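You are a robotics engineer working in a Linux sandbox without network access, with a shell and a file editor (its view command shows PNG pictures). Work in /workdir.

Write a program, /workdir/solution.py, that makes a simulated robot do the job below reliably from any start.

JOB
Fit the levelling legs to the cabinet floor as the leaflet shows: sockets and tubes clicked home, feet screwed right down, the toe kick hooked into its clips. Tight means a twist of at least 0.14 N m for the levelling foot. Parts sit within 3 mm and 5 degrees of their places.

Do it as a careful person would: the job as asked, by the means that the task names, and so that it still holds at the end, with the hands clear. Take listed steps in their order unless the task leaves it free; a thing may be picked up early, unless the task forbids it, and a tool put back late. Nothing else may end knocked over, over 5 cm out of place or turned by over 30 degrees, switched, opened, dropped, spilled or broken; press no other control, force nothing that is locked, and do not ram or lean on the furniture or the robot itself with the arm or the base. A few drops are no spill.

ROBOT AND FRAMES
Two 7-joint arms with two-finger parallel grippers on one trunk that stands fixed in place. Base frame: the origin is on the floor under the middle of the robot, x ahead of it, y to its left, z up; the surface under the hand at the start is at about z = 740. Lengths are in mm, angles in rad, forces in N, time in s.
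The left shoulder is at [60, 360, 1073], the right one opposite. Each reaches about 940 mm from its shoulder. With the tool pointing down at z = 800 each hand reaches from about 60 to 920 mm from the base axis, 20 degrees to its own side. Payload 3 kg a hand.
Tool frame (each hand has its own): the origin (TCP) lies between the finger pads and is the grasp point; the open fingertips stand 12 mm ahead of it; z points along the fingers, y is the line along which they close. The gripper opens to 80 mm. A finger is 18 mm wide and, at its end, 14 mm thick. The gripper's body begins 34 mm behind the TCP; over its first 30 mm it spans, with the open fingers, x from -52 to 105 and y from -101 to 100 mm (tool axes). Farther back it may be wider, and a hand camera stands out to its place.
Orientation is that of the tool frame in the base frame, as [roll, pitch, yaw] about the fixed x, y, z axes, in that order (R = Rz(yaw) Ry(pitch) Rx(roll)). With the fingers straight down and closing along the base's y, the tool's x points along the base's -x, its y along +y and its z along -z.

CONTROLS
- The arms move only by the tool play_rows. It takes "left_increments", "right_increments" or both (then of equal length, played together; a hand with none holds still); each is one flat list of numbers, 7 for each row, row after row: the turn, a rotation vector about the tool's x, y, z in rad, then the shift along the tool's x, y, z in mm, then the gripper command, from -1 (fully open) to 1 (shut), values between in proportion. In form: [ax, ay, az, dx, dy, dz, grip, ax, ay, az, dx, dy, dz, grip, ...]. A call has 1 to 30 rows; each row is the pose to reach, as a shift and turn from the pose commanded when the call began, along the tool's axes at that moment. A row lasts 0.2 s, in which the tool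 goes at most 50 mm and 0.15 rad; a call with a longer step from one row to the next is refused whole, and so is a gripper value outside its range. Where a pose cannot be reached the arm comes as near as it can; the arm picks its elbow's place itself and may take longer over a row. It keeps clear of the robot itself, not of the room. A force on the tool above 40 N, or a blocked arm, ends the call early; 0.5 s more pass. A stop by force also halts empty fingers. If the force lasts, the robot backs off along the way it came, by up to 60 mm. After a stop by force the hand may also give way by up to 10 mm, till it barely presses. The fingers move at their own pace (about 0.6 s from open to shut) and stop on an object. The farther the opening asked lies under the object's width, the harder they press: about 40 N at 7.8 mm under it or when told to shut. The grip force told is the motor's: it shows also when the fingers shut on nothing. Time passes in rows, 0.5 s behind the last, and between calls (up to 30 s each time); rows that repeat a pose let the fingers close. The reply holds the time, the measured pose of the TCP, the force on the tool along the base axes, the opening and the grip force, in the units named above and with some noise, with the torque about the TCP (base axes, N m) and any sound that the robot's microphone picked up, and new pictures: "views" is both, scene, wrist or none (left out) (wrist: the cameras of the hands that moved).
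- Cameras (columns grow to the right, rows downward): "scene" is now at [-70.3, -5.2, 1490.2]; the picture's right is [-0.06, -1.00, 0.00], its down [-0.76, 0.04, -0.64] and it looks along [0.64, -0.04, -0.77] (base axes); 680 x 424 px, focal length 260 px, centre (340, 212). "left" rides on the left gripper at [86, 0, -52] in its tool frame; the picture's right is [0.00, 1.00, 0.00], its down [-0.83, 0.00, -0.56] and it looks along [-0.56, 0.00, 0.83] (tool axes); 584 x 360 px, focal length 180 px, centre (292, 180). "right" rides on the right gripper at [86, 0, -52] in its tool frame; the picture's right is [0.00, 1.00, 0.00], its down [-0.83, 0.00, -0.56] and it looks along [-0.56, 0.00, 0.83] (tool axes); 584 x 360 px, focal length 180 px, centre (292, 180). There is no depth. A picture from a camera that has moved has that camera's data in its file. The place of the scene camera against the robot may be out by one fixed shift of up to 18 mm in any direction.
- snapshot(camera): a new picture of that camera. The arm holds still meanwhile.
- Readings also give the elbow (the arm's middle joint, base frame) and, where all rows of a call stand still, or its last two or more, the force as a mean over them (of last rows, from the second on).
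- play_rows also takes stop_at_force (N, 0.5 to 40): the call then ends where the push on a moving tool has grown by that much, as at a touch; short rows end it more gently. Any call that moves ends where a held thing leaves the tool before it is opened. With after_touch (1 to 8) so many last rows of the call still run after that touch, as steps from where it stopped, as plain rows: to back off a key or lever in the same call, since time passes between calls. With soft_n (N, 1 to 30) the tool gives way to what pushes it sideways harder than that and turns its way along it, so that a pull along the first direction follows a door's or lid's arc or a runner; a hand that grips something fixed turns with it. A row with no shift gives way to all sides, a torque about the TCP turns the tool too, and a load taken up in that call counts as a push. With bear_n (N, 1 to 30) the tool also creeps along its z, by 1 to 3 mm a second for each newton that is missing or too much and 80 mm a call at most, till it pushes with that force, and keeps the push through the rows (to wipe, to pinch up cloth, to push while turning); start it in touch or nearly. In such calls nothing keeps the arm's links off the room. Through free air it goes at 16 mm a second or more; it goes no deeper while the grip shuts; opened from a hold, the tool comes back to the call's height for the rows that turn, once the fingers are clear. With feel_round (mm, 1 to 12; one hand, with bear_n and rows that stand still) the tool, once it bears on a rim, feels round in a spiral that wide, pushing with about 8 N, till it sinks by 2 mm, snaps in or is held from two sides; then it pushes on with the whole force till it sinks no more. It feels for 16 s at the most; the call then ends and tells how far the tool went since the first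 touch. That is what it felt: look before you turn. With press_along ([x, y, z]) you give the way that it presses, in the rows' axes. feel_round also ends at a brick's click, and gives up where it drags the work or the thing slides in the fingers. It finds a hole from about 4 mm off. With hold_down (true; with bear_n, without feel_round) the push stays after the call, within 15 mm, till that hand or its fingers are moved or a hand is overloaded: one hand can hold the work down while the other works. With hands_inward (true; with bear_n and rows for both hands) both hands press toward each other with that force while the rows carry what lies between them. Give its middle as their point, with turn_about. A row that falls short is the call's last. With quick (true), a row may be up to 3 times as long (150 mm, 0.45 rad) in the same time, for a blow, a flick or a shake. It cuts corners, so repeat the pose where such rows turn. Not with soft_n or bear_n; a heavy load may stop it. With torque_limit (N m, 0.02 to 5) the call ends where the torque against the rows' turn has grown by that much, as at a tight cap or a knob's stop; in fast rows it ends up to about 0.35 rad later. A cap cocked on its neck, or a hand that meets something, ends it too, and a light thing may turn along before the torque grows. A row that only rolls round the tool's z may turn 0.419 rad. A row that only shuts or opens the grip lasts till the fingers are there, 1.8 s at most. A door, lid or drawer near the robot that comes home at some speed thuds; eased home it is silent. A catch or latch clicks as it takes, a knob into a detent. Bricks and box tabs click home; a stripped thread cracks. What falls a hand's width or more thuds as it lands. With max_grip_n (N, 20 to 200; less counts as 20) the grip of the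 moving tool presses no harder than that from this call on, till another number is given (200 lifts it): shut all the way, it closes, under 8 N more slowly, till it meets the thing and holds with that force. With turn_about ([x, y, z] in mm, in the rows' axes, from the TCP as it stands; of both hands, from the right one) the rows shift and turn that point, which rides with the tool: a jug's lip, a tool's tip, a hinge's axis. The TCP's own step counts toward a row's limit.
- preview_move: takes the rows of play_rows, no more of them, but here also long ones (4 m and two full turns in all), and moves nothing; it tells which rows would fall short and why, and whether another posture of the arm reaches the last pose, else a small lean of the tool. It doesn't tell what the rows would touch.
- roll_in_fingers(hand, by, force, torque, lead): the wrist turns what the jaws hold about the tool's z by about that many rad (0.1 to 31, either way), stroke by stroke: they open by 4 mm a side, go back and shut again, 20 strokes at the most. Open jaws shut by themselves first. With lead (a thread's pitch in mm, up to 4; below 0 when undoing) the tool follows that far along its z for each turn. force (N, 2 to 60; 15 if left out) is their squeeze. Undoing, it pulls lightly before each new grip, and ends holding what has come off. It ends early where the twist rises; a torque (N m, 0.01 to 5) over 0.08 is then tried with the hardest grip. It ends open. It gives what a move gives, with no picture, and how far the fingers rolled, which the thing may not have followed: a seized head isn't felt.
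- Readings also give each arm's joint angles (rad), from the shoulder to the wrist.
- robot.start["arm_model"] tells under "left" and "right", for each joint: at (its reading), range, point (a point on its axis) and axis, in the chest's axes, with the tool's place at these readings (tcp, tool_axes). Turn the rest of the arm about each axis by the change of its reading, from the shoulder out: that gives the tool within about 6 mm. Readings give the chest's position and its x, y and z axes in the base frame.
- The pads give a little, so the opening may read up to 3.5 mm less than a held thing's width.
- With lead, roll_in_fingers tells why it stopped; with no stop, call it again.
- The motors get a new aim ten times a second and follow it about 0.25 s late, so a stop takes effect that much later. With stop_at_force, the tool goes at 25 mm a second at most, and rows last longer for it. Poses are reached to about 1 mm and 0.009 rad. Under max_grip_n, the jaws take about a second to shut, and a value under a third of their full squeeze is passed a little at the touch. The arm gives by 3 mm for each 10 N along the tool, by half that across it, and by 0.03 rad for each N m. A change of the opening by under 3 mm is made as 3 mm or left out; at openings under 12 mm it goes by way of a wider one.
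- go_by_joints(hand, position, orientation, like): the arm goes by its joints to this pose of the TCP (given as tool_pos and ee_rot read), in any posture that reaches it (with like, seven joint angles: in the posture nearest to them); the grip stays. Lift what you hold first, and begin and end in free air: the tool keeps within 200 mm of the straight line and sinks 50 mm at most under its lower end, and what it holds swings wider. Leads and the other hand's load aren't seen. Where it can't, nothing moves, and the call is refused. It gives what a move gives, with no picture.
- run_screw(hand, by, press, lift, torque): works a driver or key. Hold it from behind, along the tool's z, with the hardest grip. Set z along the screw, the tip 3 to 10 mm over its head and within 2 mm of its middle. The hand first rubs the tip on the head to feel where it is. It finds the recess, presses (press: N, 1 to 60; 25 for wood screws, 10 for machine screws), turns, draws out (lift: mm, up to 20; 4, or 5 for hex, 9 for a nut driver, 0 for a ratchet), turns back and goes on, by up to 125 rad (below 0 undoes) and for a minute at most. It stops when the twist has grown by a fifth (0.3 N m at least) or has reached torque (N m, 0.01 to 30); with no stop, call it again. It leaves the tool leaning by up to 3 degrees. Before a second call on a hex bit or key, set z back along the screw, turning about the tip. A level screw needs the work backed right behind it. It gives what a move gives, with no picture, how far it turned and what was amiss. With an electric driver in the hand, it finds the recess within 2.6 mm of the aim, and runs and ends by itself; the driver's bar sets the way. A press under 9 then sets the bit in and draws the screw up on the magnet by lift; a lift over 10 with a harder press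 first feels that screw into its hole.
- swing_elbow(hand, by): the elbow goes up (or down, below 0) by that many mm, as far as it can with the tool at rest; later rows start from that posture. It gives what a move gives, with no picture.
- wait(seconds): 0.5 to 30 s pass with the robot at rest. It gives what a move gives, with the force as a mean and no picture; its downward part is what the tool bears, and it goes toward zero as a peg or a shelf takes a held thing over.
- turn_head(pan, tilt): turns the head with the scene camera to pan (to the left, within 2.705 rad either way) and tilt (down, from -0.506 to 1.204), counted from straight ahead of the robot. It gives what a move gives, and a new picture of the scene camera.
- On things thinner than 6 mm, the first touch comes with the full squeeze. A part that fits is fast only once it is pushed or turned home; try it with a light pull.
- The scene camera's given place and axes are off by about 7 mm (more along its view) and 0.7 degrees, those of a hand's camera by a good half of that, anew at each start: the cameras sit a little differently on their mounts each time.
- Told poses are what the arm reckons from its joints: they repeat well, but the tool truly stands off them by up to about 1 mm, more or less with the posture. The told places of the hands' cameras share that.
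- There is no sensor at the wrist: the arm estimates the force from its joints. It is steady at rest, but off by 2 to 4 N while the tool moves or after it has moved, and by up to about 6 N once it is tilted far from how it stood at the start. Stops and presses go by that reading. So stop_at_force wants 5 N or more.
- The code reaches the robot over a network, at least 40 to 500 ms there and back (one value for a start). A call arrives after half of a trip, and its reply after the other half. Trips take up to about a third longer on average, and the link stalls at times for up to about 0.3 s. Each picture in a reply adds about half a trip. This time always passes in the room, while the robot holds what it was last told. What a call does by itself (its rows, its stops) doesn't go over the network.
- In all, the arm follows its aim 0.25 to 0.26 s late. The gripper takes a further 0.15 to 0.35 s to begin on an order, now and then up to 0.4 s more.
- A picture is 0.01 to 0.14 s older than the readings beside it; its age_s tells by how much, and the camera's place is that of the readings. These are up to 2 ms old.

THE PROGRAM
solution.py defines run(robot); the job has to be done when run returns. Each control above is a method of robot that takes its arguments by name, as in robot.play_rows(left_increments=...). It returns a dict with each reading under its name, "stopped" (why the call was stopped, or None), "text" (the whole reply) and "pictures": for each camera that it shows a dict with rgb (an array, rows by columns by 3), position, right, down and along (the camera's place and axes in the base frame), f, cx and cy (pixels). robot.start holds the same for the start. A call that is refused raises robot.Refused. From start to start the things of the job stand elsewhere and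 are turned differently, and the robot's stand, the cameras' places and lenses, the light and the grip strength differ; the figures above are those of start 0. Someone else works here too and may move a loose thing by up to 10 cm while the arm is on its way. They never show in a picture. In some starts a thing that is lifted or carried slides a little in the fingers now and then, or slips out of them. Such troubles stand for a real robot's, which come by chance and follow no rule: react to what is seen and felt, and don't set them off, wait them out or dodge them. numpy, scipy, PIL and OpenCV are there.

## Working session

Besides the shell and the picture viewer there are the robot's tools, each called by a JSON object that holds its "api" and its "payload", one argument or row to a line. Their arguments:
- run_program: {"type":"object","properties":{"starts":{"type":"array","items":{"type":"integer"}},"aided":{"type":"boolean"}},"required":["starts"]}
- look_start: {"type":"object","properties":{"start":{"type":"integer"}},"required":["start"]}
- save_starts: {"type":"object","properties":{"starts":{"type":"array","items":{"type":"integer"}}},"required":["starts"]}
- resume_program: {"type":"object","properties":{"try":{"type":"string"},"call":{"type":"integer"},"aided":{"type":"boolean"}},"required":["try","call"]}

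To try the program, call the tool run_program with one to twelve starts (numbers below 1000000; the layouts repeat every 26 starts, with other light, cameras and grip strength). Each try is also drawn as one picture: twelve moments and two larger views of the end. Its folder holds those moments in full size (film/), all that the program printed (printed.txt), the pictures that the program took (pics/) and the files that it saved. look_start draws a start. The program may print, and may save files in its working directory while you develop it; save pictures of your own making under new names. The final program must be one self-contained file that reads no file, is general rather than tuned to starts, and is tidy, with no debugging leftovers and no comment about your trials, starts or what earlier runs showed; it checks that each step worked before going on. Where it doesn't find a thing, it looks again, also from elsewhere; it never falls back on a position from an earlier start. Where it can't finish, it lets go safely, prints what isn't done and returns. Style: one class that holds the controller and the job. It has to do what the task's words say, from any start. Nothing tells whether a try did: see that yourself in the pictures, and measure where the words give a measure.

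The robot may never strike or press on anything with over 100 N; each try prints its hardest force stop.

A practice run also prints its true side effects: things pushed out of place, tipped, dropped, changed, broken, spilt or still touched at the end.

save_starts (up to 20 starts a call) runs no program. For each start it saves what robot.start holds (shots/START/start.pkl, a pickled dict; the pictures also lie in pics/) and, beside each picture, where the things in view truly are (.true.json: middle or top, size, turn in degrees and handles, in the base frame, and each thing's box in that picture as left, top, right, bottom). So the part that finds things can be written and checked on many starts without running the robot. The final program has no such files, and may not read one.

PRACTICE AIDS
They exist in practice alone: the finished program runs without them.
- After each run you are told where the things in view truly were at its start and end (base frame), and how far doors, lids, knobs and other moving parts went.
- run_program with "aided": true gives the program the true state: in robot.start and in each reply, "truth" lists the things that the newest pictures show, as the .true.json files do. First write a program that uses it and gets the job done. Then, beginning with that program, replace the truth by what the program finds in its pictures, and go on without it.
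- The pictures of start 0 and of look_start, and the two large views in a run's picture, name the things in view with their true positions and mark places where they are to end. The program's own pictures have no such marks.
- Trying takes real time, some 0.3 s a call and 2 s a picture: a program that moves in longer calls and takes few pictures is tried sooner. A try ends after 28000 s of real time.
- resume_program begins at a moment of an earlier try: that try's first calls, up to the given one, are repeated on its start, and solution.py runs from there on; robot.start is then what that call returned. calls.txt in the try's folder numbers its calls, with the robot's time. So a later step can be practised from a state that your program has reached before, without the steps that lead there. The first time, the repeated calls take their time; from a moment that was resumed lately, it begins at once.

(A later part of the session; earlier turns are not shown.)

```bash
cd /workdir && cat src/c_motion.py src/d_see.py
```

```text
class LegFitter:
    """The controller and the job."""

    def __init__(self, robot):
        self.robot = robot
        self.state = robot.start
        self.arms = robot.start['arm_model']
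        self.chest = pose(robot.start['chest position'], np.array(robot.start['chest axes']).T)
        self.offset = {hand: np.zeros(3) for hand in HANDS}
        self.mount = {hand: np.zeros(6) for hand in HANDS}
        self.white = {hand: np.full(3, 128.0) for hand in HANDS}
        self.opening = {hand: 80.0 for hand in HANDS}
        self.held = {hand: None for hand in HANDS}
        self.parked = set()
        self.panel = self.kick = self.leaflet = None
        self.fixtures, self.loose, self.fitted = [], [], []
        self.failed_grasps = []
        self.surveys = self.snaps = 0

    # ------------------------------------------------------------------------ kinematics

    def measured(self, hand):
        axes = Rotation.from_euler('xyz', self.state[hand + '_ee_rot']).as_matrix()
        return pose(self.state[hand + '_tool_pos'] + self.offset[hand], axes)

    def joints(self, hand):
        return np.array(self.state[hand + '_joint angles'], float)

    def forward(self, hand, angles):
        """Tool poses, joint places and joint axes for rows of joint angles."""
        arm = self.arms[hand]
        axes = np.tile(self.chest[:3, :3], (len(angles), 1, 1))
        origin = np.tile(self.chest[:3, 3] + self.offset[hand], (len(angles), 1))
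        places, lines = [], []
        for i in range(7):
            point, line = np.array(arm['point'][i]), unit(arm['axis'][i])
            cross = np.cross(np.eye(3), line)
            change = (angles[:, i] - arm['at'][i])[:, None, None]
            places.append(axes @ point + origin)
            lines.append(axes @ line)
            axes = axes @ (np.eye(3) + np.sin(change) * cross + (1 - np.cos(change)) * (cross @ cross))
            origin = places[-1] - axes @ point
        tools = np.tile(np.eye(4), (len(angles), 1, 1))
        tools[:, :3, :3] = axes @ np.array(arm['tool_axes']).T
        tools[:, :3, 3] = axes @ np.array(arm['tcp']) + origin
        return tools, np.stack(places, 1), np.stack(lines, 1)

    @staticmethod
    def errors(tools, goals):
        spin = rotvec(goals[:, :3, :3] @ tools[:, :3, :3].transpose(0, 2, 1))
        return np.hstack([(goals[:, :3, 3] - tools[:, :3, 3]) / 300, spin])

    def inverse(self, hand, goals, seeds=None):
        """Joint angles for the poses, and the strain of each posture (infinite out of reach).

        Without seeds the posture is an easy one with the elbow up; with seeds it is the
        nearest to them, as the arm itself would take it.
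        """
        low, high = np.array(self.arms[hand]['range']).T
        low[3] = 0.52
        angles = self.easy_postures(hand, goals) if seeds is None else seeds.copy()
        for i in range(36 if seeds is None else 14):
            tools, places, lines = self.forward(hand, angles)
            levers = np.cross(lines, tools[:, None, :3, 3] - places) / 300
            jacobian = np.concatenate([levers, lines], 2).transpose(0, 2, 1)
            drift = np.zeros_like(angles)
            if seeds is None and i < 28:
                drift = np.clip(low + 0.55 - angles, 0, None) - np.clip(angles - high + 0.55, 0, None)
                drift[:, 3] = 0
                drift = 0.5 * drift - 0.08 * angles * [0, 0, 1, 0, 0.5, 0, 0]
            wanted = self.errors(tools, goals)[..., None] - jacobian @ drift[..., None]
            normal = jacobian @ jacobian.transpose(0, 2, 1) + 4e-4 * np.eye(6)
            step = (jacobian.transpose(0, 2, 1) @ np.linalg.solve(normal, wanted))[..., 0] + drift
            step *= np.minimum(1, 0.4 / (abs(step).max(1, keepdims=True) + 1e-9))
            angles = np.clip(angles + step, low + 0.03, high - 0.03)
        tools, places, _ = self.forward(hand, angles)
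        missed = np.linalg.norm(self.errors(tools, goals), axis=1) > 0.003
        room = np.minimum(angles - low, high - angles)
        strain = (np.clip(0.5 - room, 0, None) ** 2).sum(1) * 12 + 0.25 * angles[:, 2] ** 2 + 0.1 * angles[:, 4] ** 2
        odd = (abs(angles[:, [0, 2]]).max(1) > 1.7) | (angles[:, 1] < -0.7)
        cramped = self.clearance(places[:, 5:], self.fixtures, 85) < 85
        return angles, np.where(missed | odd | cramped, np.inf, strain)

    def easy_postures(self, hand, goals):
        """Elbow-up postures that face the poses, with the last joint turned to suit them."""
        arm = self.arms[hand]
        reach = goals[:, :3, 3] - 200 * goals[:, :3, 2] - apply(self.chest, arm['point'][0])
        angles = np.tile([0.0, 0.45, 0.0, 1.95, 0.0, 0.75, 0.0], (len(goals), 1))
        angles[:, 0] = np.arctan2(reach[:, 1], reach[:, 0]) * np.sign(arm['axis'][0][2])
        tools, _, lines = self.forward(hand, angles)
        left = tools[:, :3, :3].transpose(0, 2, 1) @ goals[:, :3, :3]
        twist = np.arctan2(left[:, 1, 0] - left[:, 0, 1], left[:, 0, 0] + left[:, 1, 1])
        twist *= np.sign((lines[:, 6] * tools[:, :3, 2]).sum(1))
        middle = np.mean(arm['range'][6])
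        angles[:, 6] = np.clip((twist - middle + np.pi) % (2 * np.pi) - np.pi + middle, *arm['range'][6])
        return angles

    # ------------------------------------------------------------------------ room

    def things(self, *without):
        return [thing for thing in self.fixtures + self.loose + self.fitted
                if all(thing is not other for other in without)]

    @staticmethod
    def clearance(clouds, things, most=25.0):
        """For each cloud of points its distance from the things and the bench, up to a limit."""
        low, high = clouds.min(1), clouds.max(1)
        gaps = np.minimum(2.5 * (low[:, 2] - BENCH_Z), most)
        for thing in things:
            box = apply(thing.pose, np.vstack([corners(solid) for solid in bulk(thing.kind)]))
            first, last = box.min(0) - most, box.max(0) + most
            near = np.flatnonzero((high > first).all(1) & (low < last).all(1) & (gaps > 0))
            cloud, point = np.nonzero(((clouds[near] > first) & (clouds[near] < last)).all(2))
            points = apply(np.linalg.inv(thing.pose), clouds[near[cloud], point])
            np.minimum.at(gaps, near[cloud], distance(bulk(thing.kind), points))
        return gaps

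    def load_points(self, hand):
        """Points over the hand and what it holds, in the tool's frame."""
        load = self.held[hand]
        if load is None:
            return hand_points(self.opening[hand])
        return np.vstack([hand_points(load.width), apply(load.within, skin_of(load.part.kind))])

    @staticmethod
    def raised(tools, points):
        """The tool poses lifted till the points pass over everything on the bench."""
        lowest = carried(tools, points)[..., 2].min(1)
        return shifted(tools, np.outer(np.clip(CLEAR_Z - lowest, 0, None), UP))

    # ------------------------------------------------------------------------ moving

    def play(self, hand, steps, **options):
        """Play rows: poses relative to the commanded one, in the tool's axes; false if they were stopped."""
        grip = 1 - self.opening[hand] / 40
        rows = [float(x) for step in steps for x in (*rotvec(step[:3, :3]), *step[:3, 3], grip)]
        self.state = self.robot.play_rows(**{hand + '_increments': rows}, views='none', **options)
        self.snaps += 'snap' in self.state['text']
        return not self.state['stopped']

    def trace(self, hand, tools, **options):
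        return self.play(hand, np.linalg.inv(self.measured(hand)) @ tools, **options)

    def glide(self, hand, goal, stride=20.0, **options):
        """Go straight to a pose; false if the move was stopped."""
        way = np.linalg.inv(self.measured(hand)) @ goal
        spin = rotvec(way[:3, :3])
        count = int(np.clip(max(np.linalg.norm(way[:3, 3]) / stride, np.linalg.norm(spin) / 0.1) + 1, 1, 30))
        shares = np.arange(1, count + 1) / count
        return self.play(hand, [pose(way[:3, 3] * s, turn(spin, s)) for s in shares], **options)

    def lift(self, hand, by, stride, **options):
        return self.glide(hand, shifted(self.measured(hand), by * UP), stride, **options)

    def reach(self, hand, goal):
        """Go warily to a pose in free air and take out what error remains; false if it is not reached."""
        for _ in range(3):
            free = self.glide(hand, goal, 10, stop_at_force=12)
            miss = apart(self.measured(hand), goal)[0]
            if not free or not 1 < miss < 4:
                break
        return miss < 2.5

    def set_opening(self, hand, width):
        self.opening[hand] = float(min(width, 80))
        self.play(hand, [np.eye(4)] * 5)

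    def swing(self, hand, angles):
        """Go by the joints to a posture, or by rows the same way if that is refused; false if it is not reached."""
        tools = self.forward(hand, np.linspace(self.joints(hand), angles, 61))[0]
        place, euler = tools[-1, :3, 3] - self.offset[hand], Rotation.from_matrix(tools[-1, :3, :3]).as_euler('xyz')
        try:
            self.state = self.robot.go_by_joints(hand=hand, position=place.tolist(), orientation=euler.tolist(),
                                                 like=angles.tolist())
        except self.robot.Refused:
            for leg in np.split(tools[1:], 4):
                if not self.trace(hand, leg) or apart(self.measured(hand), leg[-1])[0] > 12:
                    return False
        return apart(self.measured(hand), tools[-1])[0] < 12

    def route(self, hand, start, goal, depth=3):
        """Postures that lead clear of everything from one posture to another, or none."""
        postures = np.linspace(start, goal, 17)
        tools, joints, _ = self.forward(hand, postures)
        places = tools[:, :3, 3]
        gaps = self.clearance(carried(tools, self.load_points(hand)), self.things())
        gaps = np.minimum(gaps, self.clearance(joints[:, 5:], self.fixtures, 100) - 75)
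        stray = np.linalg.norm(places - np.linspace(places[0], places[-1], 17), axis=1).max()
        sinks = min(places[0, 2], places[-1, 2]) - places[:, 2].min()
        if stray < 110 and sinks < 30 and gaps.min() >= min(20, gaps[0] - 2, gaps[-1] - 2):
            return [goal]
        for detour in ([0, 0, 25], [-70, 0, 60], [-150, 0, 100]) if depth else ():
            middle = pose((places[0] + places[-1]) / 2 + detour, tools[8, :3, :3])
            angles, strain = self.inverse(hand, middle[None], postures[8:9])
            first = np.isfinite(strain[0]) and self.route(hand, start, angles[0], depth - 1)
            second = first and self.route(hand, angles[0], goal, depth - 1)
            if second:
                return first + second
        return None

    def travel(self, hand, angles):
        """Carry the hand over the bench to a posture, with the other arm out of the way."""
        if hand in self.parked:
            self.park(OTHER[hand])
        self.parked.discard(hand)
        return self.follow(hand, angles)

    def follow(self, hand, angles):
        postures = self.route(hand, self.joints(hand), angles)
        return bool(postures) and all(self.swing(hand, posture) for posture in postures)

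    def rise(self, hand):
        """Lift the hand straight up till it and its load pass over everything on the bench."""
        goal = self.raised(self.measured(hand)[None], self.load_points(hand))[0]
        return apart(goal, self.measured(hand))[0] < 3 or self.glide(hand, goal, 25)

    def park(self, hand):
        if hand not in self.parked:
            self.rise(hand)
            place = apply(self.chest, self.arms[hand]['point'][0]) * [1, 1, 0] + [270, 260 * SIDE[hand], 1010]
            angles = self.inverse(hand, pose(place, tool_axes(0.4 * SIDE[hand]))[None])[0][0]
            if self.follow(hand, angles):
                self.parked.add(hand)

    # ------------------------------------------------------------------------ looking

    def look(self, hand):
        return self.view_of(hand, self.robot.snapshot(camera=hand)['pictures'][hand])

    def view_of(self, hand, picture):
        axes = Rotation.from_matrix(np.column_stack([picture[key] for key in ('right', 'down', 'along')]))
        view = Record(hand=hand, told=pose(picture['position'] + self.offset[hand], axes.as_matrix()),
                      f=picture['f'], centre=np.array([picture['cx'], picture['cy']]) - 0.5,
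                      tool=self.measured(hand), width=self.state[hand + '_width'], raw=picture['rgb'])
        return self.develop(view)

    def develop(self, view):
        """Give a view the camera's true geometry, the panel as its middle grey, and a mask of the hand."""
        aim_view(view, self.mount[view.hand])
        balanced = (view.raw / self.white[view.hand]).astype(np.float32)
        view.rgb = as_bytes(cv2.GaussianBlur(balanced / 2, (0, 0), 0.6))
        view.visible = ~cover(view, [apply(view.tool, block) for block in finger_blocks(view.width) + BODY_BLOCKS[:1]], 3)
        view.tones = tones_of(balanced, cover(view, placed_pieces('panel', self.panel.pose) if self.panel else [], 2))
        return view

    def unhidden(self, view, *sought):
        """The view without what the tall boards and the fitted parts hide."""
        boards = [thing for thing in self.things(*sought) if thing.kind in ('kick', 'leaflet')]
        return screened(view, boards + [part for part in self.fitted if all(part is not thing for thing in sought)])

    def look_from(self, hand, tools, costs=0.0):
        """A view from the easiest of some tool poses that is high, clear and in reach, or none."""
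        points = self.load_points(hand)
        tools = self.raised(np.array(tools), points)
        angles, strain = self.inverse(hand, tools)
        strain = strain + costs + np.where(self.clearance(carried(tools, points), self.things()) < 24, np.inf, 0)
        for k in np.argsort(strain)[:3]:
            if np.isfinite(strain[k]) and self.travel(hand, angles[k]):
                return self.look(hand)
        return None

    def look_over(self, hand, target, yaw=0.0, pitch=-0.3, away=255):
        """A view of a target, from as nearly the given side as the arm allows."""
        changes = grid([0, -0.4, 0.4], [0, 0.2, 0.4, 0.6])
        tools = [looking_at(target, away, yaw + change[0], pitch + change[1]) for change in changes]
        return self.look_from(hand, tools, 10 * abs(changes).sum(1))

    def find_panel(self, hand):
        """Where the panel roughly lies, looking from several places if need be."""
        for x, y in ((600, 40), (650, 200), (560, -120), (720, 0)):
            view = self.look_over(hand, np.array([x, y * SIDE[hand], BENCH_Z]), pitch=-0.2, away=330)
            if view:
                middle = np.array([635, 0, BENCH_Z + PANEL_THICKNESS])
                shifts = grid(range(-200, 201, 8), range(-360, 361, 8), [0])
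                placed, contrast = max((best_shift([view], 'panel', pose(middle, turn(UP, yaw)), shifts, 6)
                                        for yaw in (-0.1, 0, 0.1)), key=lambda entry: entry[1])
                if contrast > 0.25:
                    yield placed, view

    def calibrate(self, hand):
        """Learn the hand's camera and the arm's offset from the panel; gives the views taken."""
        side = SIDE[hand]
        for placed, first in self.find_panel(hand):
            views = [self.look_over(hand, apply(placed, [0, 25 * side, 0]), yaw * side, pitch, away) for yaw, pitch, away
                     in ((0, -0.1, 250), (-1.4, -0.35, 225), (-1.4, 0.05, 250), (1.1, -0.35, 215), (1.1, 0, 250))]
            views = [first] + [view for view in views if view]
            inner = apply(placed, grid(range(-80, 81, 20), range(-70, 71, 20), [0]))
            self.white[hand] = 255 * np.median(np.vstack([sample(view.raw, project(view, inner)) for view in views]), 0)
            views = [self.develop(view) for view in views]
            placed, mount, share = fit_panel(views[1:], placed, np.zeros(6), 1, (10, 6, 3, 2))
            if share < 0.6 or len(views) < 4:
                continue
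            self.mount[hand] = mount
            if self.panel is None:
                self.panel = Record(kind='panel', pose=placed)
                self.fixtures += [self.panel, Record(kind='jig', pose=placed)]
            views += self.sweep(hand)
            placed, self.mount[hand], _ = fit_panel(views, placed, mount, 1, (2, 2))
            self.offset[hand] = self.panel.pose[:3, 3] - placed[:3, 3]
            self.panel.pose = shifted(placed, self.offset[hand])
            for view in views:
                view.told, view.tool = shifted(view.told, self.offset[hand]), shifted(view.tool, self.offset[hand])
            return views
        raise Unfinished('the floor panel was not found')

    def sweep(self, hand):
        """Views over the hand's side of the bench, from other places each time."""
        side, angle = SIDE[hand], 2.4 * self.surveys
        change = 35 * min(self.surveys, 1) * np.array([np.cos(angle), np.sin(angle), 0])
        columns = [0] * min(self.surveys, 1) + ([200, 450] if hand == 'left' else [190, 370, 540])
        views = []
        for k, y in enumerate(columns):
            for x, pitch in ((-80, -0.35), (170, -0.1))[::(-1) ** k]:
                views.append(self.look_over(hand, apply(self.panel.pose, change + [x, y * side, -8]), 0, pitch, 260))
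        return [view for view in views if view]

    def fit_fixture(self, views, kind, guesses, spread, slack):
        """A fixture looked for round some guesses in the panel's frame; none if it does not show."""
        step = max(spread) / 20
        shifts = grid(*[np.arange(-size, size + 1, step) for size in spread], [0])
        views = best_views(views, apply(self.panel.pose, guesses[0][:3, 3]), 8)
        placed, _ = max((best_shift(views, kind, self.panel.pose @ guess, shifts, step) for guess in guesses),
                        key=lambda entry: entry[1])
        placed, share = fit_outline(views, kind, placed, slack, (max(step, 5), max(step / 2, 4), 4, 3, 2))
        return Record(kind=kind, pose=placed, views=[]) if share > 0.3 else None

    def find_fixtures(self, views):
        """Add the racks and the leaflet to the model of the bench."""
        for place in ([75, 300, 1], [75, -280, 7]):
            rack = self.fit_fixture(views, 'rack', [pose(place)], (30, 30), [5, 5, 5, 0.001, 0.001, 0.05])
            self.fixtures.append(rack or Record(kind='rack', pose=self.panel.pose @ pose(place)))
        leans = [pose([260, 0, -18], turn(UP, yaw) @ turn([0, 1, 0], -np.pi / 3)) for yaw in np.arange(-0.2, 0.21, 0.05)]
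        self.leaflet = self.fit_fixture(views, 'leaflet', leans, (60, 240), [10, 10, 10, 0.03, 0.01, 0.03])
        self.fixtures += [self.leaflet] if self.leaflet else []

    def find_kick(self, views):
        """Find the toe kick where it stands in its holder, which is a fixture from then on."""
        stands = [pose([0, -420, 33], turn(UP, yaw)) for yaw in (0, -0.08, 0.08)]
        self.fixtures = [thing for thing in self.fixtures if thing is not self.kick]
        self.kick = self.fit_fixture(views, 'kick', stands, (120, 120), [5, 5, 5, 0.05, 0.05, 0.05])
        if self.kick:
            self.fixtures.append(self.kick)
            if all(thing.kind != 'holder' for thing in self.fixtures):
                self.fixtures.append(Record(kind='holder', pose=self.kick.pose))

    def likelihood(self, part):
        """How well a fitted outline is borne out by the way the part would have to lie."""
        points, rests = np.vstack(placed_pieces(part.kind, part.pose)), SHAPES[part.kind].rests
        gap = self.clearance(points[None], self.fixtures)[0]
        rest = min(rests, key=lambda rest: abs(tilt(part.pose) - rest))
        odd = 0.25 * ramp(abs(tilt(part.pose) - rest), 5, 20) + 0.2 * (rests[rest] > 3)
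        return part.score * ramp(gap, 24, 9) * ramp(BENCH_Z - points[:, 2].min(), 9, 4) * (1 - odd)

    def find_parts(self, views):
        """All the loose parts that the views show."""
        views = [self.unhidden(view) for view in views]
        middle, guesses, found = self.panel.pose[:2, 3], [], []
        wanted = {kind: count - len(self.legs_with(kind)) for kind, count in NEEDED.items()}
        for tone in {SHAPES[kind].tone for kind in NEEDED if wanted[kind]}:
            for place in blobs(views, tone, middle - [220, 610], middle + [400, 610]):
                for kind in [kind for kind in NEEDED if wanted[kind] and SHAPES[kind].tone == tone]:
                    guesses += guesses_at(best_views(views, place + 20 * UP, 4), kind, place)
        for guess in sorted(guesses, key=self.likelihood, reverse=True):
            alike = [part for part in found if SHAPES[part.kind].tone == SHAPES[guess.kind].tone]
            room = all(apart(part.pose, guess.pose)[0] > 24 for part in found + self.fitted)
            if (wanted[guess.kind] and room and self.likelihood(guess) > 0.2
                    and filled(guess.views, guess.kind, guess.pose, alike) > 0.4):
                wanted[guess.kind] -= 1
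                found.append(guess)
        found = [Record(kind=part.kind, pose=part.pose, views=part.views, vote=0.0, tries=0) for part in found]
        for part in found:
            self.judge_ends(part, views, found)
        return found

    def judge_ends(self, part, views, neighbours):
        """Turn a tube's pose so that its z points to the end which the views show to be open."""
        if part.kind == 'tube':
            for view in views:
                depth = np.linalg.norm(part.pose[:3, 3] - view.place)
                before = [thing for thing in neighbours
                          if thing is not part and np.linalg.norm(thing.pose[:3, 3] - view.place) < depth]
                part.vote += open_end([screened(view, before)], part.pose)
            if part.vote < 0:
                part.pose, part.vote = part.pose @ pose(axes=turn([0, 1, 0], np.pi)), -part.vote

    def look_into(self, tube):
        """Look at the ends of a tube till it is sure which of them is open."""
        for attempt in range(4):
            if tube.vote >= 1:
                return
            ends = [end for end in (1, -1) if end * tube.pose[2, 2] > -0.5]
            choices = [(end, side, pitch, lead) for end in ends for side in (0, -0.5, 0.5)
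                       for pitch in (-0.1, 0.15) for lead in (0, 60)]
            tools, costs = [], []
            for end, side, pitch, lead in choices:
                mouth, yaw = apply(tube.pose, 36 * end * UP), heading(-end * tube.pose[:3, 2]) + side
                tool = looking_at(mouth - lead * turn(UP, yaw)[:, 0], 210, yaw, pitch)
                camera = apply(self.raised(tool[None], hand_points(80.0))[0], CAMERA_AT)
                ray = unit(camera - mouth)
                blocked = self.clearance((mouth + np.outer(np.arange(12, 120, 6), ray))[None], self.things(tube))[0] < 8
                tools.append(tool)
                costs.append(12 * (1 - end * ray @ tube.pose[:3, 2]) + 10 * blocked + 3 * ((end + attempt) % 4 == 2))
            hand = 'left' if tube.pose[1, 3] > 0 else 'right'
            costs = np.array(costs) + 2 * attempt * np.cos(np.arange(len(costs)) * attempt)
            view = self.look_from(hand, tools, costs) or self.look_from(OTHER[hand], tools, costs)
            if view is None:
                return
            self.confirm(tube, [view])

    def confirm(self, part, views):
        """Refine the pose of a part from fresh views; false if it is not about where it was."""
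        views, play = [self.unhidden(view, part) for view in views], [1, 1, C1]
        found = best_shift(views, part.kind, part.pose, grid(range(-30, 31, 2), range(-30, 31, 2), [0]), 2)[0]
        fits = [fit_lying(views, part.kind, start, play, (5, 4, 3, 2)) for start in (part.pose, found)]
        placed, share = max(fits, key=lambda fit: fit[1] - C2 * apart(fit[0], part.pose)[0])
        if share < C3 or filled(views, part.kind, placed) < C4:
            return False
        known = part.views if apart(placed, part.pose)[0] < 3 else []
        part.pose = fit_lying(views + known, part.kind, placed, play, (3, 2))[0]
        part.views = (views + known)[:5]
        self.judge_ends(part, views, self.loose)
        return True

    def undisturbed(self, view):
        """Whether the loose parts that a view shows well are still where they were."""
        view = self.unhidden(view)
        for part in self.loose:
            shown = sample(view.visible, project(view, np.vstack(placed_pieces(part.kind, part.pose)))).mean()
            steep = unit(view.place - part.pose[:3, 3])[2] > 0.55
            if shown > 0.8 and steep and filled([view], part.kind, part.pose) < 0.3:
                return False
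        return True

    def missing(self):
        known = [thing.kind for thing in self.things()]
        return [kind for kind, count in {**NEEDED, 'kick': 1}.items() if known.count(kind) < count]

    def survey(self, *views):
        """Find the loose things anew, and look again from elsewhere if some do not show."""
        for _ in range(3):
            self.surveys += 1
            for hand in sorted(HANDS, key=lambda hand: hand in self.parked):
                views = [*views, *self.sweep(hand)]
            self.find_kick(views)
            self.loose = self.find_parts(views)
            if not self.missing():
                return

    def track_panel(self, view, *others):
        """Follow the panel, which has some play in its jig, and the parts fitted to it."""
        view = screened(view, self.loose + self.fitted + list(others))
        placed = fit_panel([view], self.panel.pose, self.mount[view.hand], 1e-3, (4, 3, 2))[0]
        if apart(placed, self.panel.pose)[0] < 6:
            for part in self.fitted:
                part.pose = placed @ np.linalg.inv(self.panel.pose) @ part.pose
            self.panel.pose = placed

    def look_in_hand(self, hand):
        """Measure how the part sits in the fingers; gives the view, or none if the part does not show."""
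        load, view = self.held[hand], self.look(hand)
        kind, expected = load.part.kind, view.tool @ load.within
        slack = [0.6, 0.1, 0.6, 0.003, 0.03, 0.05 if kind == 'clip' else 0.003]
        slips = sorted(grid([-6, 0, 6], [-6, 0, 6], [-0.3, 0, 0.3]), key=lambda slip: abs(slip) @ [1, 1, 25])
        best, most = None, 0.3
        for x, z, lean in slips:
            placed = view.tool @ pose([x, 0, z], turn([0, 1, 0], lean)) @ load.within
            placed = fit_outline([view], kind, placed, slack, (7, 5, 3), frame=view.tool)[0]
            placed, share = fit_outline([view], kind, placed, slack, (2, 2), expected, view.tool)
            worth = share - np.dot(apart(placed, expected), [0.015, 0.004])
            if worth > most:
                best, most = placed, worth
            if most > 0.65:
                break
        if best is None:
            return None
        load.within, load.part.pose = np.linalg.inv(view.tool) @ best, best
        return view
```

```bash
cd /workdir && sed -n 1,260p src/e_job.py
```

```text
    # ------------------------------------------------------------------------ planning

    def legs_with(self, kind):
        return [part.leg for part in self.fitted if part.kind == kind]

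    def open_legs(self, kind):
        """The legs that are ready for a kind of part and still lack it; clips go on the front ones."""
        ready = {'socket': range(4), 'tube': self.legs_with('socket')}.get(kind, self.legs_with('tube'))
        return [leg for leg in ready if leg not in self.legs_with(kind) and (kind != 'clip' or HOLES[leg, 0] < 0)]

    def seat(self, leg, height, yaw=np.pi):
        return self.panel.pose @ pose(HOLES[leg] + height * UP, turn(UP, yaw))

    def kick_seat(self, height):
        return self.panel.pose @ pose(KICK_SEAT + height * UP, turn(UP, -np.pi / 2))

    def postures(self, hand, tools, points):
        """For tool poses reached from behind and above: the postures on top, and the strain of the way."""
        backs = tools @ pose(-BACK_OFF * UP)
        tops = self.raised(backs, points)
        low, strain = self.inverse(hand, tools)
        middle, more = self.inverse(hand, backs, low)
        angles, most = self.inverse(hand, tops, middle)
        cramped = self.clearance(carried(tops, points), self.fixtures) < 15
        return angles, np.where(cramped, np.inf, np.maximum(strain, np.maximum(more, most)))

    def best_fit(self, hand, kind, within):
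        """The easiest leg and turn at which a hand can fit a part that it holds so, or none."""
        yaws = [np.pi] if kind == 'clip' else np.arange(16) * np.pi / 8
        choices = list(product(self.open_legs(kind), yaws))
        tools = np.array([self.seat(leg, SHAPES[kind].home, yaw) @ np.linalg.inv(within) for leg, yaw in choices])
        points = np.vstack([hand_points(60.0), apply(within, skin_of(kind))])
        tops = self.raised(shifted(tools, (SHAPES[kind].entry - SHAPES[kind].home + LOOK_RISE) * UP), points)
        low, strain = self.inverse(hand, tools)
        angles, more = self.inverse(hand, tops, low)
        strain = np.maximum(strain, more) + 0.5 * (1 + tools[:, 0, 0])
        for k in np.argsort(strain):
            leg, yaw = choices[k]
            others = [thing for thing in self.things() if getattr(thing, 'leg', None) != leg]
            if np.isfinite(strain[k]) and self.clearance(carried(tools[k:k + 1], hand_points(60.0)), others)[0] > 5:
                return Record(cost=strain[k], leg=leg, yaw=yaw, angles=angles[k])
        return None

    def best_rest(self, hand, part, grip, rest, choosy=True):
        """The easiest free place on the panel where a hand can leave a part, if choosy for a better pick; or none."""
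        spots = grid(range(-110, 111, 44), range(-110, 111, 55), [0])
        spots = apply(self.panel.pose, spots[np.linalg.norm(spots[:, None] - HOLES, axis=2).min(1) > 55])
        others = self.things(part, self.panel)
        spots = spots[self.clearance(spots[:, None] + 30 * UP, others, 90) > 40]
        places = np.array([pose(spot, turn(UP, yaw)) @ rest.pose for spot in spots
                           for yaw in np.arange(12) * np.pi / 6]).reshape(-1, 4, 4)
        tools = places @ grip.tool
        points = np.vstack([hand_points(grip.width + 16), apply(np.linalg.inv(grip.tool), skin_of(part.kind))])
        gaps = np.min([self.clearance(carried(tools @ pose(-back * UP), points), others) for back in (0, BACK_OFF)], 0)
        places, tools, gaps = places[gaps > 10], tools[gaps > 10], gaps[gaps > 10]
        if not len(places):
            return None
        angles, strain = self.postures(hand, tools, points)
        costs = strain + (25 - gaps) / 8
        for k in np.argsort(costs)[:60]:
            if np.isfinite(costs[k]) and (not choosy or self.leads_on(part, places[k], rest.picks)):
                return Record(cost=costs[k], pose=places[k], angles=angles[k])
        return None

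    def leads_on(self, part, placed, picks):
        """Whether a part left at a pose is easy to take in a grip with fewer picks to come."""
        better = [grip for grip in grips(part.kind) if grip.picks < picks]
        tools = np.array([grasp.tool for grasp in self.grasps(part, placed, better) if grasp.gap > 3.9])
        return len(tools) and any(self.postures(hand, tools, hand_points(80.0))[1].min() < 2 for hand in HANDS)

    def leeway(self, part, tools, opening, most):
        """The room round the open hand on its way to each of some tool poses and up from them."""
        gaps = np.where((tilt(tools) > 114) & (abs(tools[:, 2, 1]) < 0.55), most, 0.0)
        for back, rise in ((0, 0), (18, 0), (BACK_OFF, 0), (0, 20), (0, 50), (BACK_OFF, 25), (BACK_OFF, 60)):
            live = np.flatnonzero(gaps > 2)
            clouds = carried(shifted(tools[live] @ pose(-back * UP), rise * UP), hand_points(opening))
            gaps[live] = np.minimum(gaps[live], self.clearance(clouds, self.things(part), 12))
        return gaps

    def risk(self, part, tool, gap):
        """The cost of a grasp for being tight, slanted or like one that has failed."""
        again = sum(np.linalg.norm(tool - failed, axis=0)[:3].max() < 0.45 and apart(tool, failed)[0] < 30
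                    for failed in self.failed_grasps)
        return ((12 - gap) / 3.2) ** 2 + ((180 - tilt(tool)) / 40) ** 2 + 6 * tool[2, 1] ** 2 + 5 * again + 3 * part.tries

    def grasps(self, part, placed, among):
        """The grasps of a part at a pose, in some grips, that the room round it allows."""
        found = []
        for width, play in product({grip.width for grip in among}, (11, 24)):
            choices = [(grip, frame @ grip.tool) for grip in among if grip.width == width
                       for frame in ([placed] if part.kind == 'clip' or grip.rough else spun(placed))]
            gaps = self.leeway(part, np.array([tool for _, tool in choices]), min(width + play, 80), play / 2)
            found += [Record(part=part, grip=grip, tool=tool, opening=min(width + play, 80), gap=gap,
                             cost=grip.cost + self.risk(part, tool, gap))
                      for (grip, tool), gap in zip(choices, gaps) if gap > 2]
        return found

    def scoops(self, part):
        """Rough grasps that take a part out of a tight corner."""
        if part.kind != 'clip':
            part.pose = levelled(part.pose)
        found = self.grasps(part, part.pose, rough_grips(part.kind, part.pose))
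        for grasp in found:
            grasp.grip.rests = rests_for(part.kind, grasp.grip.tool, grasp.grip.width)
        return found

    def plan(self, grasps):
        """The best next pick among some grasps of a kind of part: to fit one, or to set one down better."""
        plans = []
        for hand in HANDS:
            fits, best = {}, {}
            for grasp in grasps:
                if not grasp.grip.rough and not grasp.grip.picks and id(grasp.grip) not in fits:
                    fits[id(grasp.grip)] = self.best_fit(hand, grasp.part.kind, np.linalg.inv(grasp.grip.tool))
                fit = fits.get(id(grasp.grip))
                for rest in [None] if fit else grasp.grip.rests[:2]:
                    cost = grasp.cost + (rest or fit).cost
                    key = (id(grasp.part), rest and rest.picks, *np.round(grasp.tool[:3, 1:3], 2).ravel())
                    if key not in best or cost < best[key].cost:
                        best[key] = Record(**{**vars(grasp), 'cost': cost}, hand=hand, rest=rest)
            if best:
                choices = list(best.values())
                angles, strain = self.postures(hand, np.array([plan.tool for plan in choices]), hand_points(80.0))
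                for plan, posture, cost in zip(choices, angles, strain):
                    plan.angles, plan.cost = posture, plan.cost + cost
                plans += [plan for plan in choices if np.isfinite(plan.cost)]
        chosen, places = None, {}
        for plan in sorted(plans, key=lambda plan: plan.cost):
            if chosen and plan.cost > chosen.cost - 1:
                break
            if plan.rest:
                key = (plan.hand, id(plan.rest))
                if key not in places:
                    places[key] = self.best_rest(plan.hand, plan.part, plan.grip, plan.rest)
                plan.place = places[key]
                plan.cost += plan.place.cost if plan.place else np.inf
            if np.isfinite(plan.cost) and (chosen is None or plan.cost < chosen.cost):
                chosen = plan
        return chosen

    # ------------------------------------------------------------------------ handling

    def width(self, hand):
        return self.state[hand + '_width']

    def check_hold(self, hand):
        if abs(self.width(hand) - self.held[hand].width) > 7:
            raise Lost

    def height(self, hand):
        """How high over the foot of its seat the held part is."""
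        load = self.held[hand]
        return (self.measured(hand) @ load.within)[2, 3] - load.seat[2, 3]

    def pick(self, plan):
        """Take a part as planned, after checking it from close by; false if the plan no longer suits."""
        hand, part, planned = plan.hand, plan.part, plan.part.pose
        if not self.travel(hand, plan.angles):
            self.failed_grasps.append(plan.tool)
            return False
        self.set_opening(hand, plan.opening)
        views = [self.look(hand)]
        if not self.undisturbed(views[0]):
            raise Lost(*views)
        arrived = self.glide(hand, plan.tool @ pose(-BACK_OFF * UP))
        views.append(self.look(hand))
        if not self.confirm(part, views) or not self.undisturbed(views[1]):
            raise Lost(views[1])
        tool = part.pose @ np.linalg.inv(planned) @ plan.tool
        gap = self.clearance(apply(tool, hand_points(plan.opening))[None], self.things(part))[0]
        moved, turned = apart(planned, part.pose)
        if moved > 12 or turned > 10 or gap < 1.5 or not arrived or not self.reach(hand, tool @ pose(-22 * UP)):
            self.failed_grasps += [plan.tool] * int(moved < 2)
            self.rise(hand)
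            return False
        if not self.glide(hand, tool, 6, stop_at_force=9):
            self.failed_grasps.append(plan.tool)
            self.withdraw(hand)
            raise Lost
        self.set_opening(hand, 0)
        self.loose, self.fixtures = ([thing for thing in group if thing is not part] for group in (self.loose, self.fixtures))
        self.held[hand] = Record(part=part, width=plan.grip.width, within=np.linalg.inv(plan.grip.tool))
        if plan.grip.rough and self.width(hand) > 8:
            self.held[hand].width = float(round(self.width(hand)))
        if abs(self.width(hand) - self.held[hand].width) > 6:
            self.failed_grasps.append(plan.tool)
            self.let_go(hand)
            raise Lost
        self.lift(hand, 25, 8)
        self.check_hold(hand)
        self.rise(hand)
        return True

    def withdraw(self, hand):
        """Draw the open hand back along its fingers, then up."""
        self.glide(hand, self.measured(hand) @ pose(-BACK_OFF * UP), 12)
        self.rise(hand)

    def unload(self, hand):
        """Ease off a push till the hand barely presses."""
        for _ in range(4):
            force = self.state[hand + '_ft_force'][2]
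            if force < 4:
                return
            self.lift(hand, 0.36 * force, 4)

    def let_go(self, hand):
        width, self.held[hand] = max(self.held[hand].width, self.width(hand)), None
        self.set_opening(hand, round(width) + 16)
        self.withdraw(hand)

    def carry(self, hand, angles):
        """Carry the held part to a posture; false if that is not reached."""
        self.check_hold(hand)
        arrived = self.travel(hand, angles)
        self.check_hold(hand)
        return arrived

    def hover(self, hand, placed):
        """Carry the held part to above a pose; false if that is not reached."""
        tool = placed @ np.linalg.inv(self.held[hand].within)
        angles, strain = self.postures(hand, tool[None], self.load_points(hand))
        return np.isfinite(strain[0]) and self.carry(hand, angles[0])

    def set_down(self, hand, place):
        """Lower the held part to a place till it stands there, and let it go; false if the place is not reached."""
        load = self.held[hand]
        if not self.carry(hand, place.angles):
            return False
        margin = 9 if self.look_in_hand(hand) else 30
        goal = place.pose @ np.linalg.inv(load.within)
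        if not self.reach(hand, shifted(goal, margin * UP)):
            self.rise(hand)
            return False
        self.check_hold(hand)
        self.glide(hand, shifted(goal, -7 * UP), 1.5, stop_at_force=6)
        self.check_hold(hand)
        self.unload(hand)
        load.part.pose, load.part.views = place.pose, []
        self.loose.append(load.part)
        self.let_go(hand)
        return True

    def put_aside(self, hand):
        """Put the toe kick back in its holder, or another held part on the panel in the best rest there is."""
        load = self.held[hand]
        self.rise(hand)
        grip = Record(tool=np.linalg.inv(load.within), width=load.width)
        if load.part is self.kick:
            holder = next(thing.pose for thing in self.fixtures if thing.kind == 'holder')
            if self.hover(hand, holder):
                self.look_in_hand(hand)
                self.slide_in(hand, shifted(holder, -SHAPES['kick'].home * UP))
        else:
            places = (self.best_rest(hand, load.part, grip, rest, choosy) for choosy in (True, False)
                      for rest in rests_for(load.part.kind, grip.tool, grip.width))
            if any(place and self.set_down(hand, place) for place in places):
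                return
        self.lift(hand, BENCH_Z + 15 - self.measured(hand)[2, 3], 5, stop_at_force=6)
```

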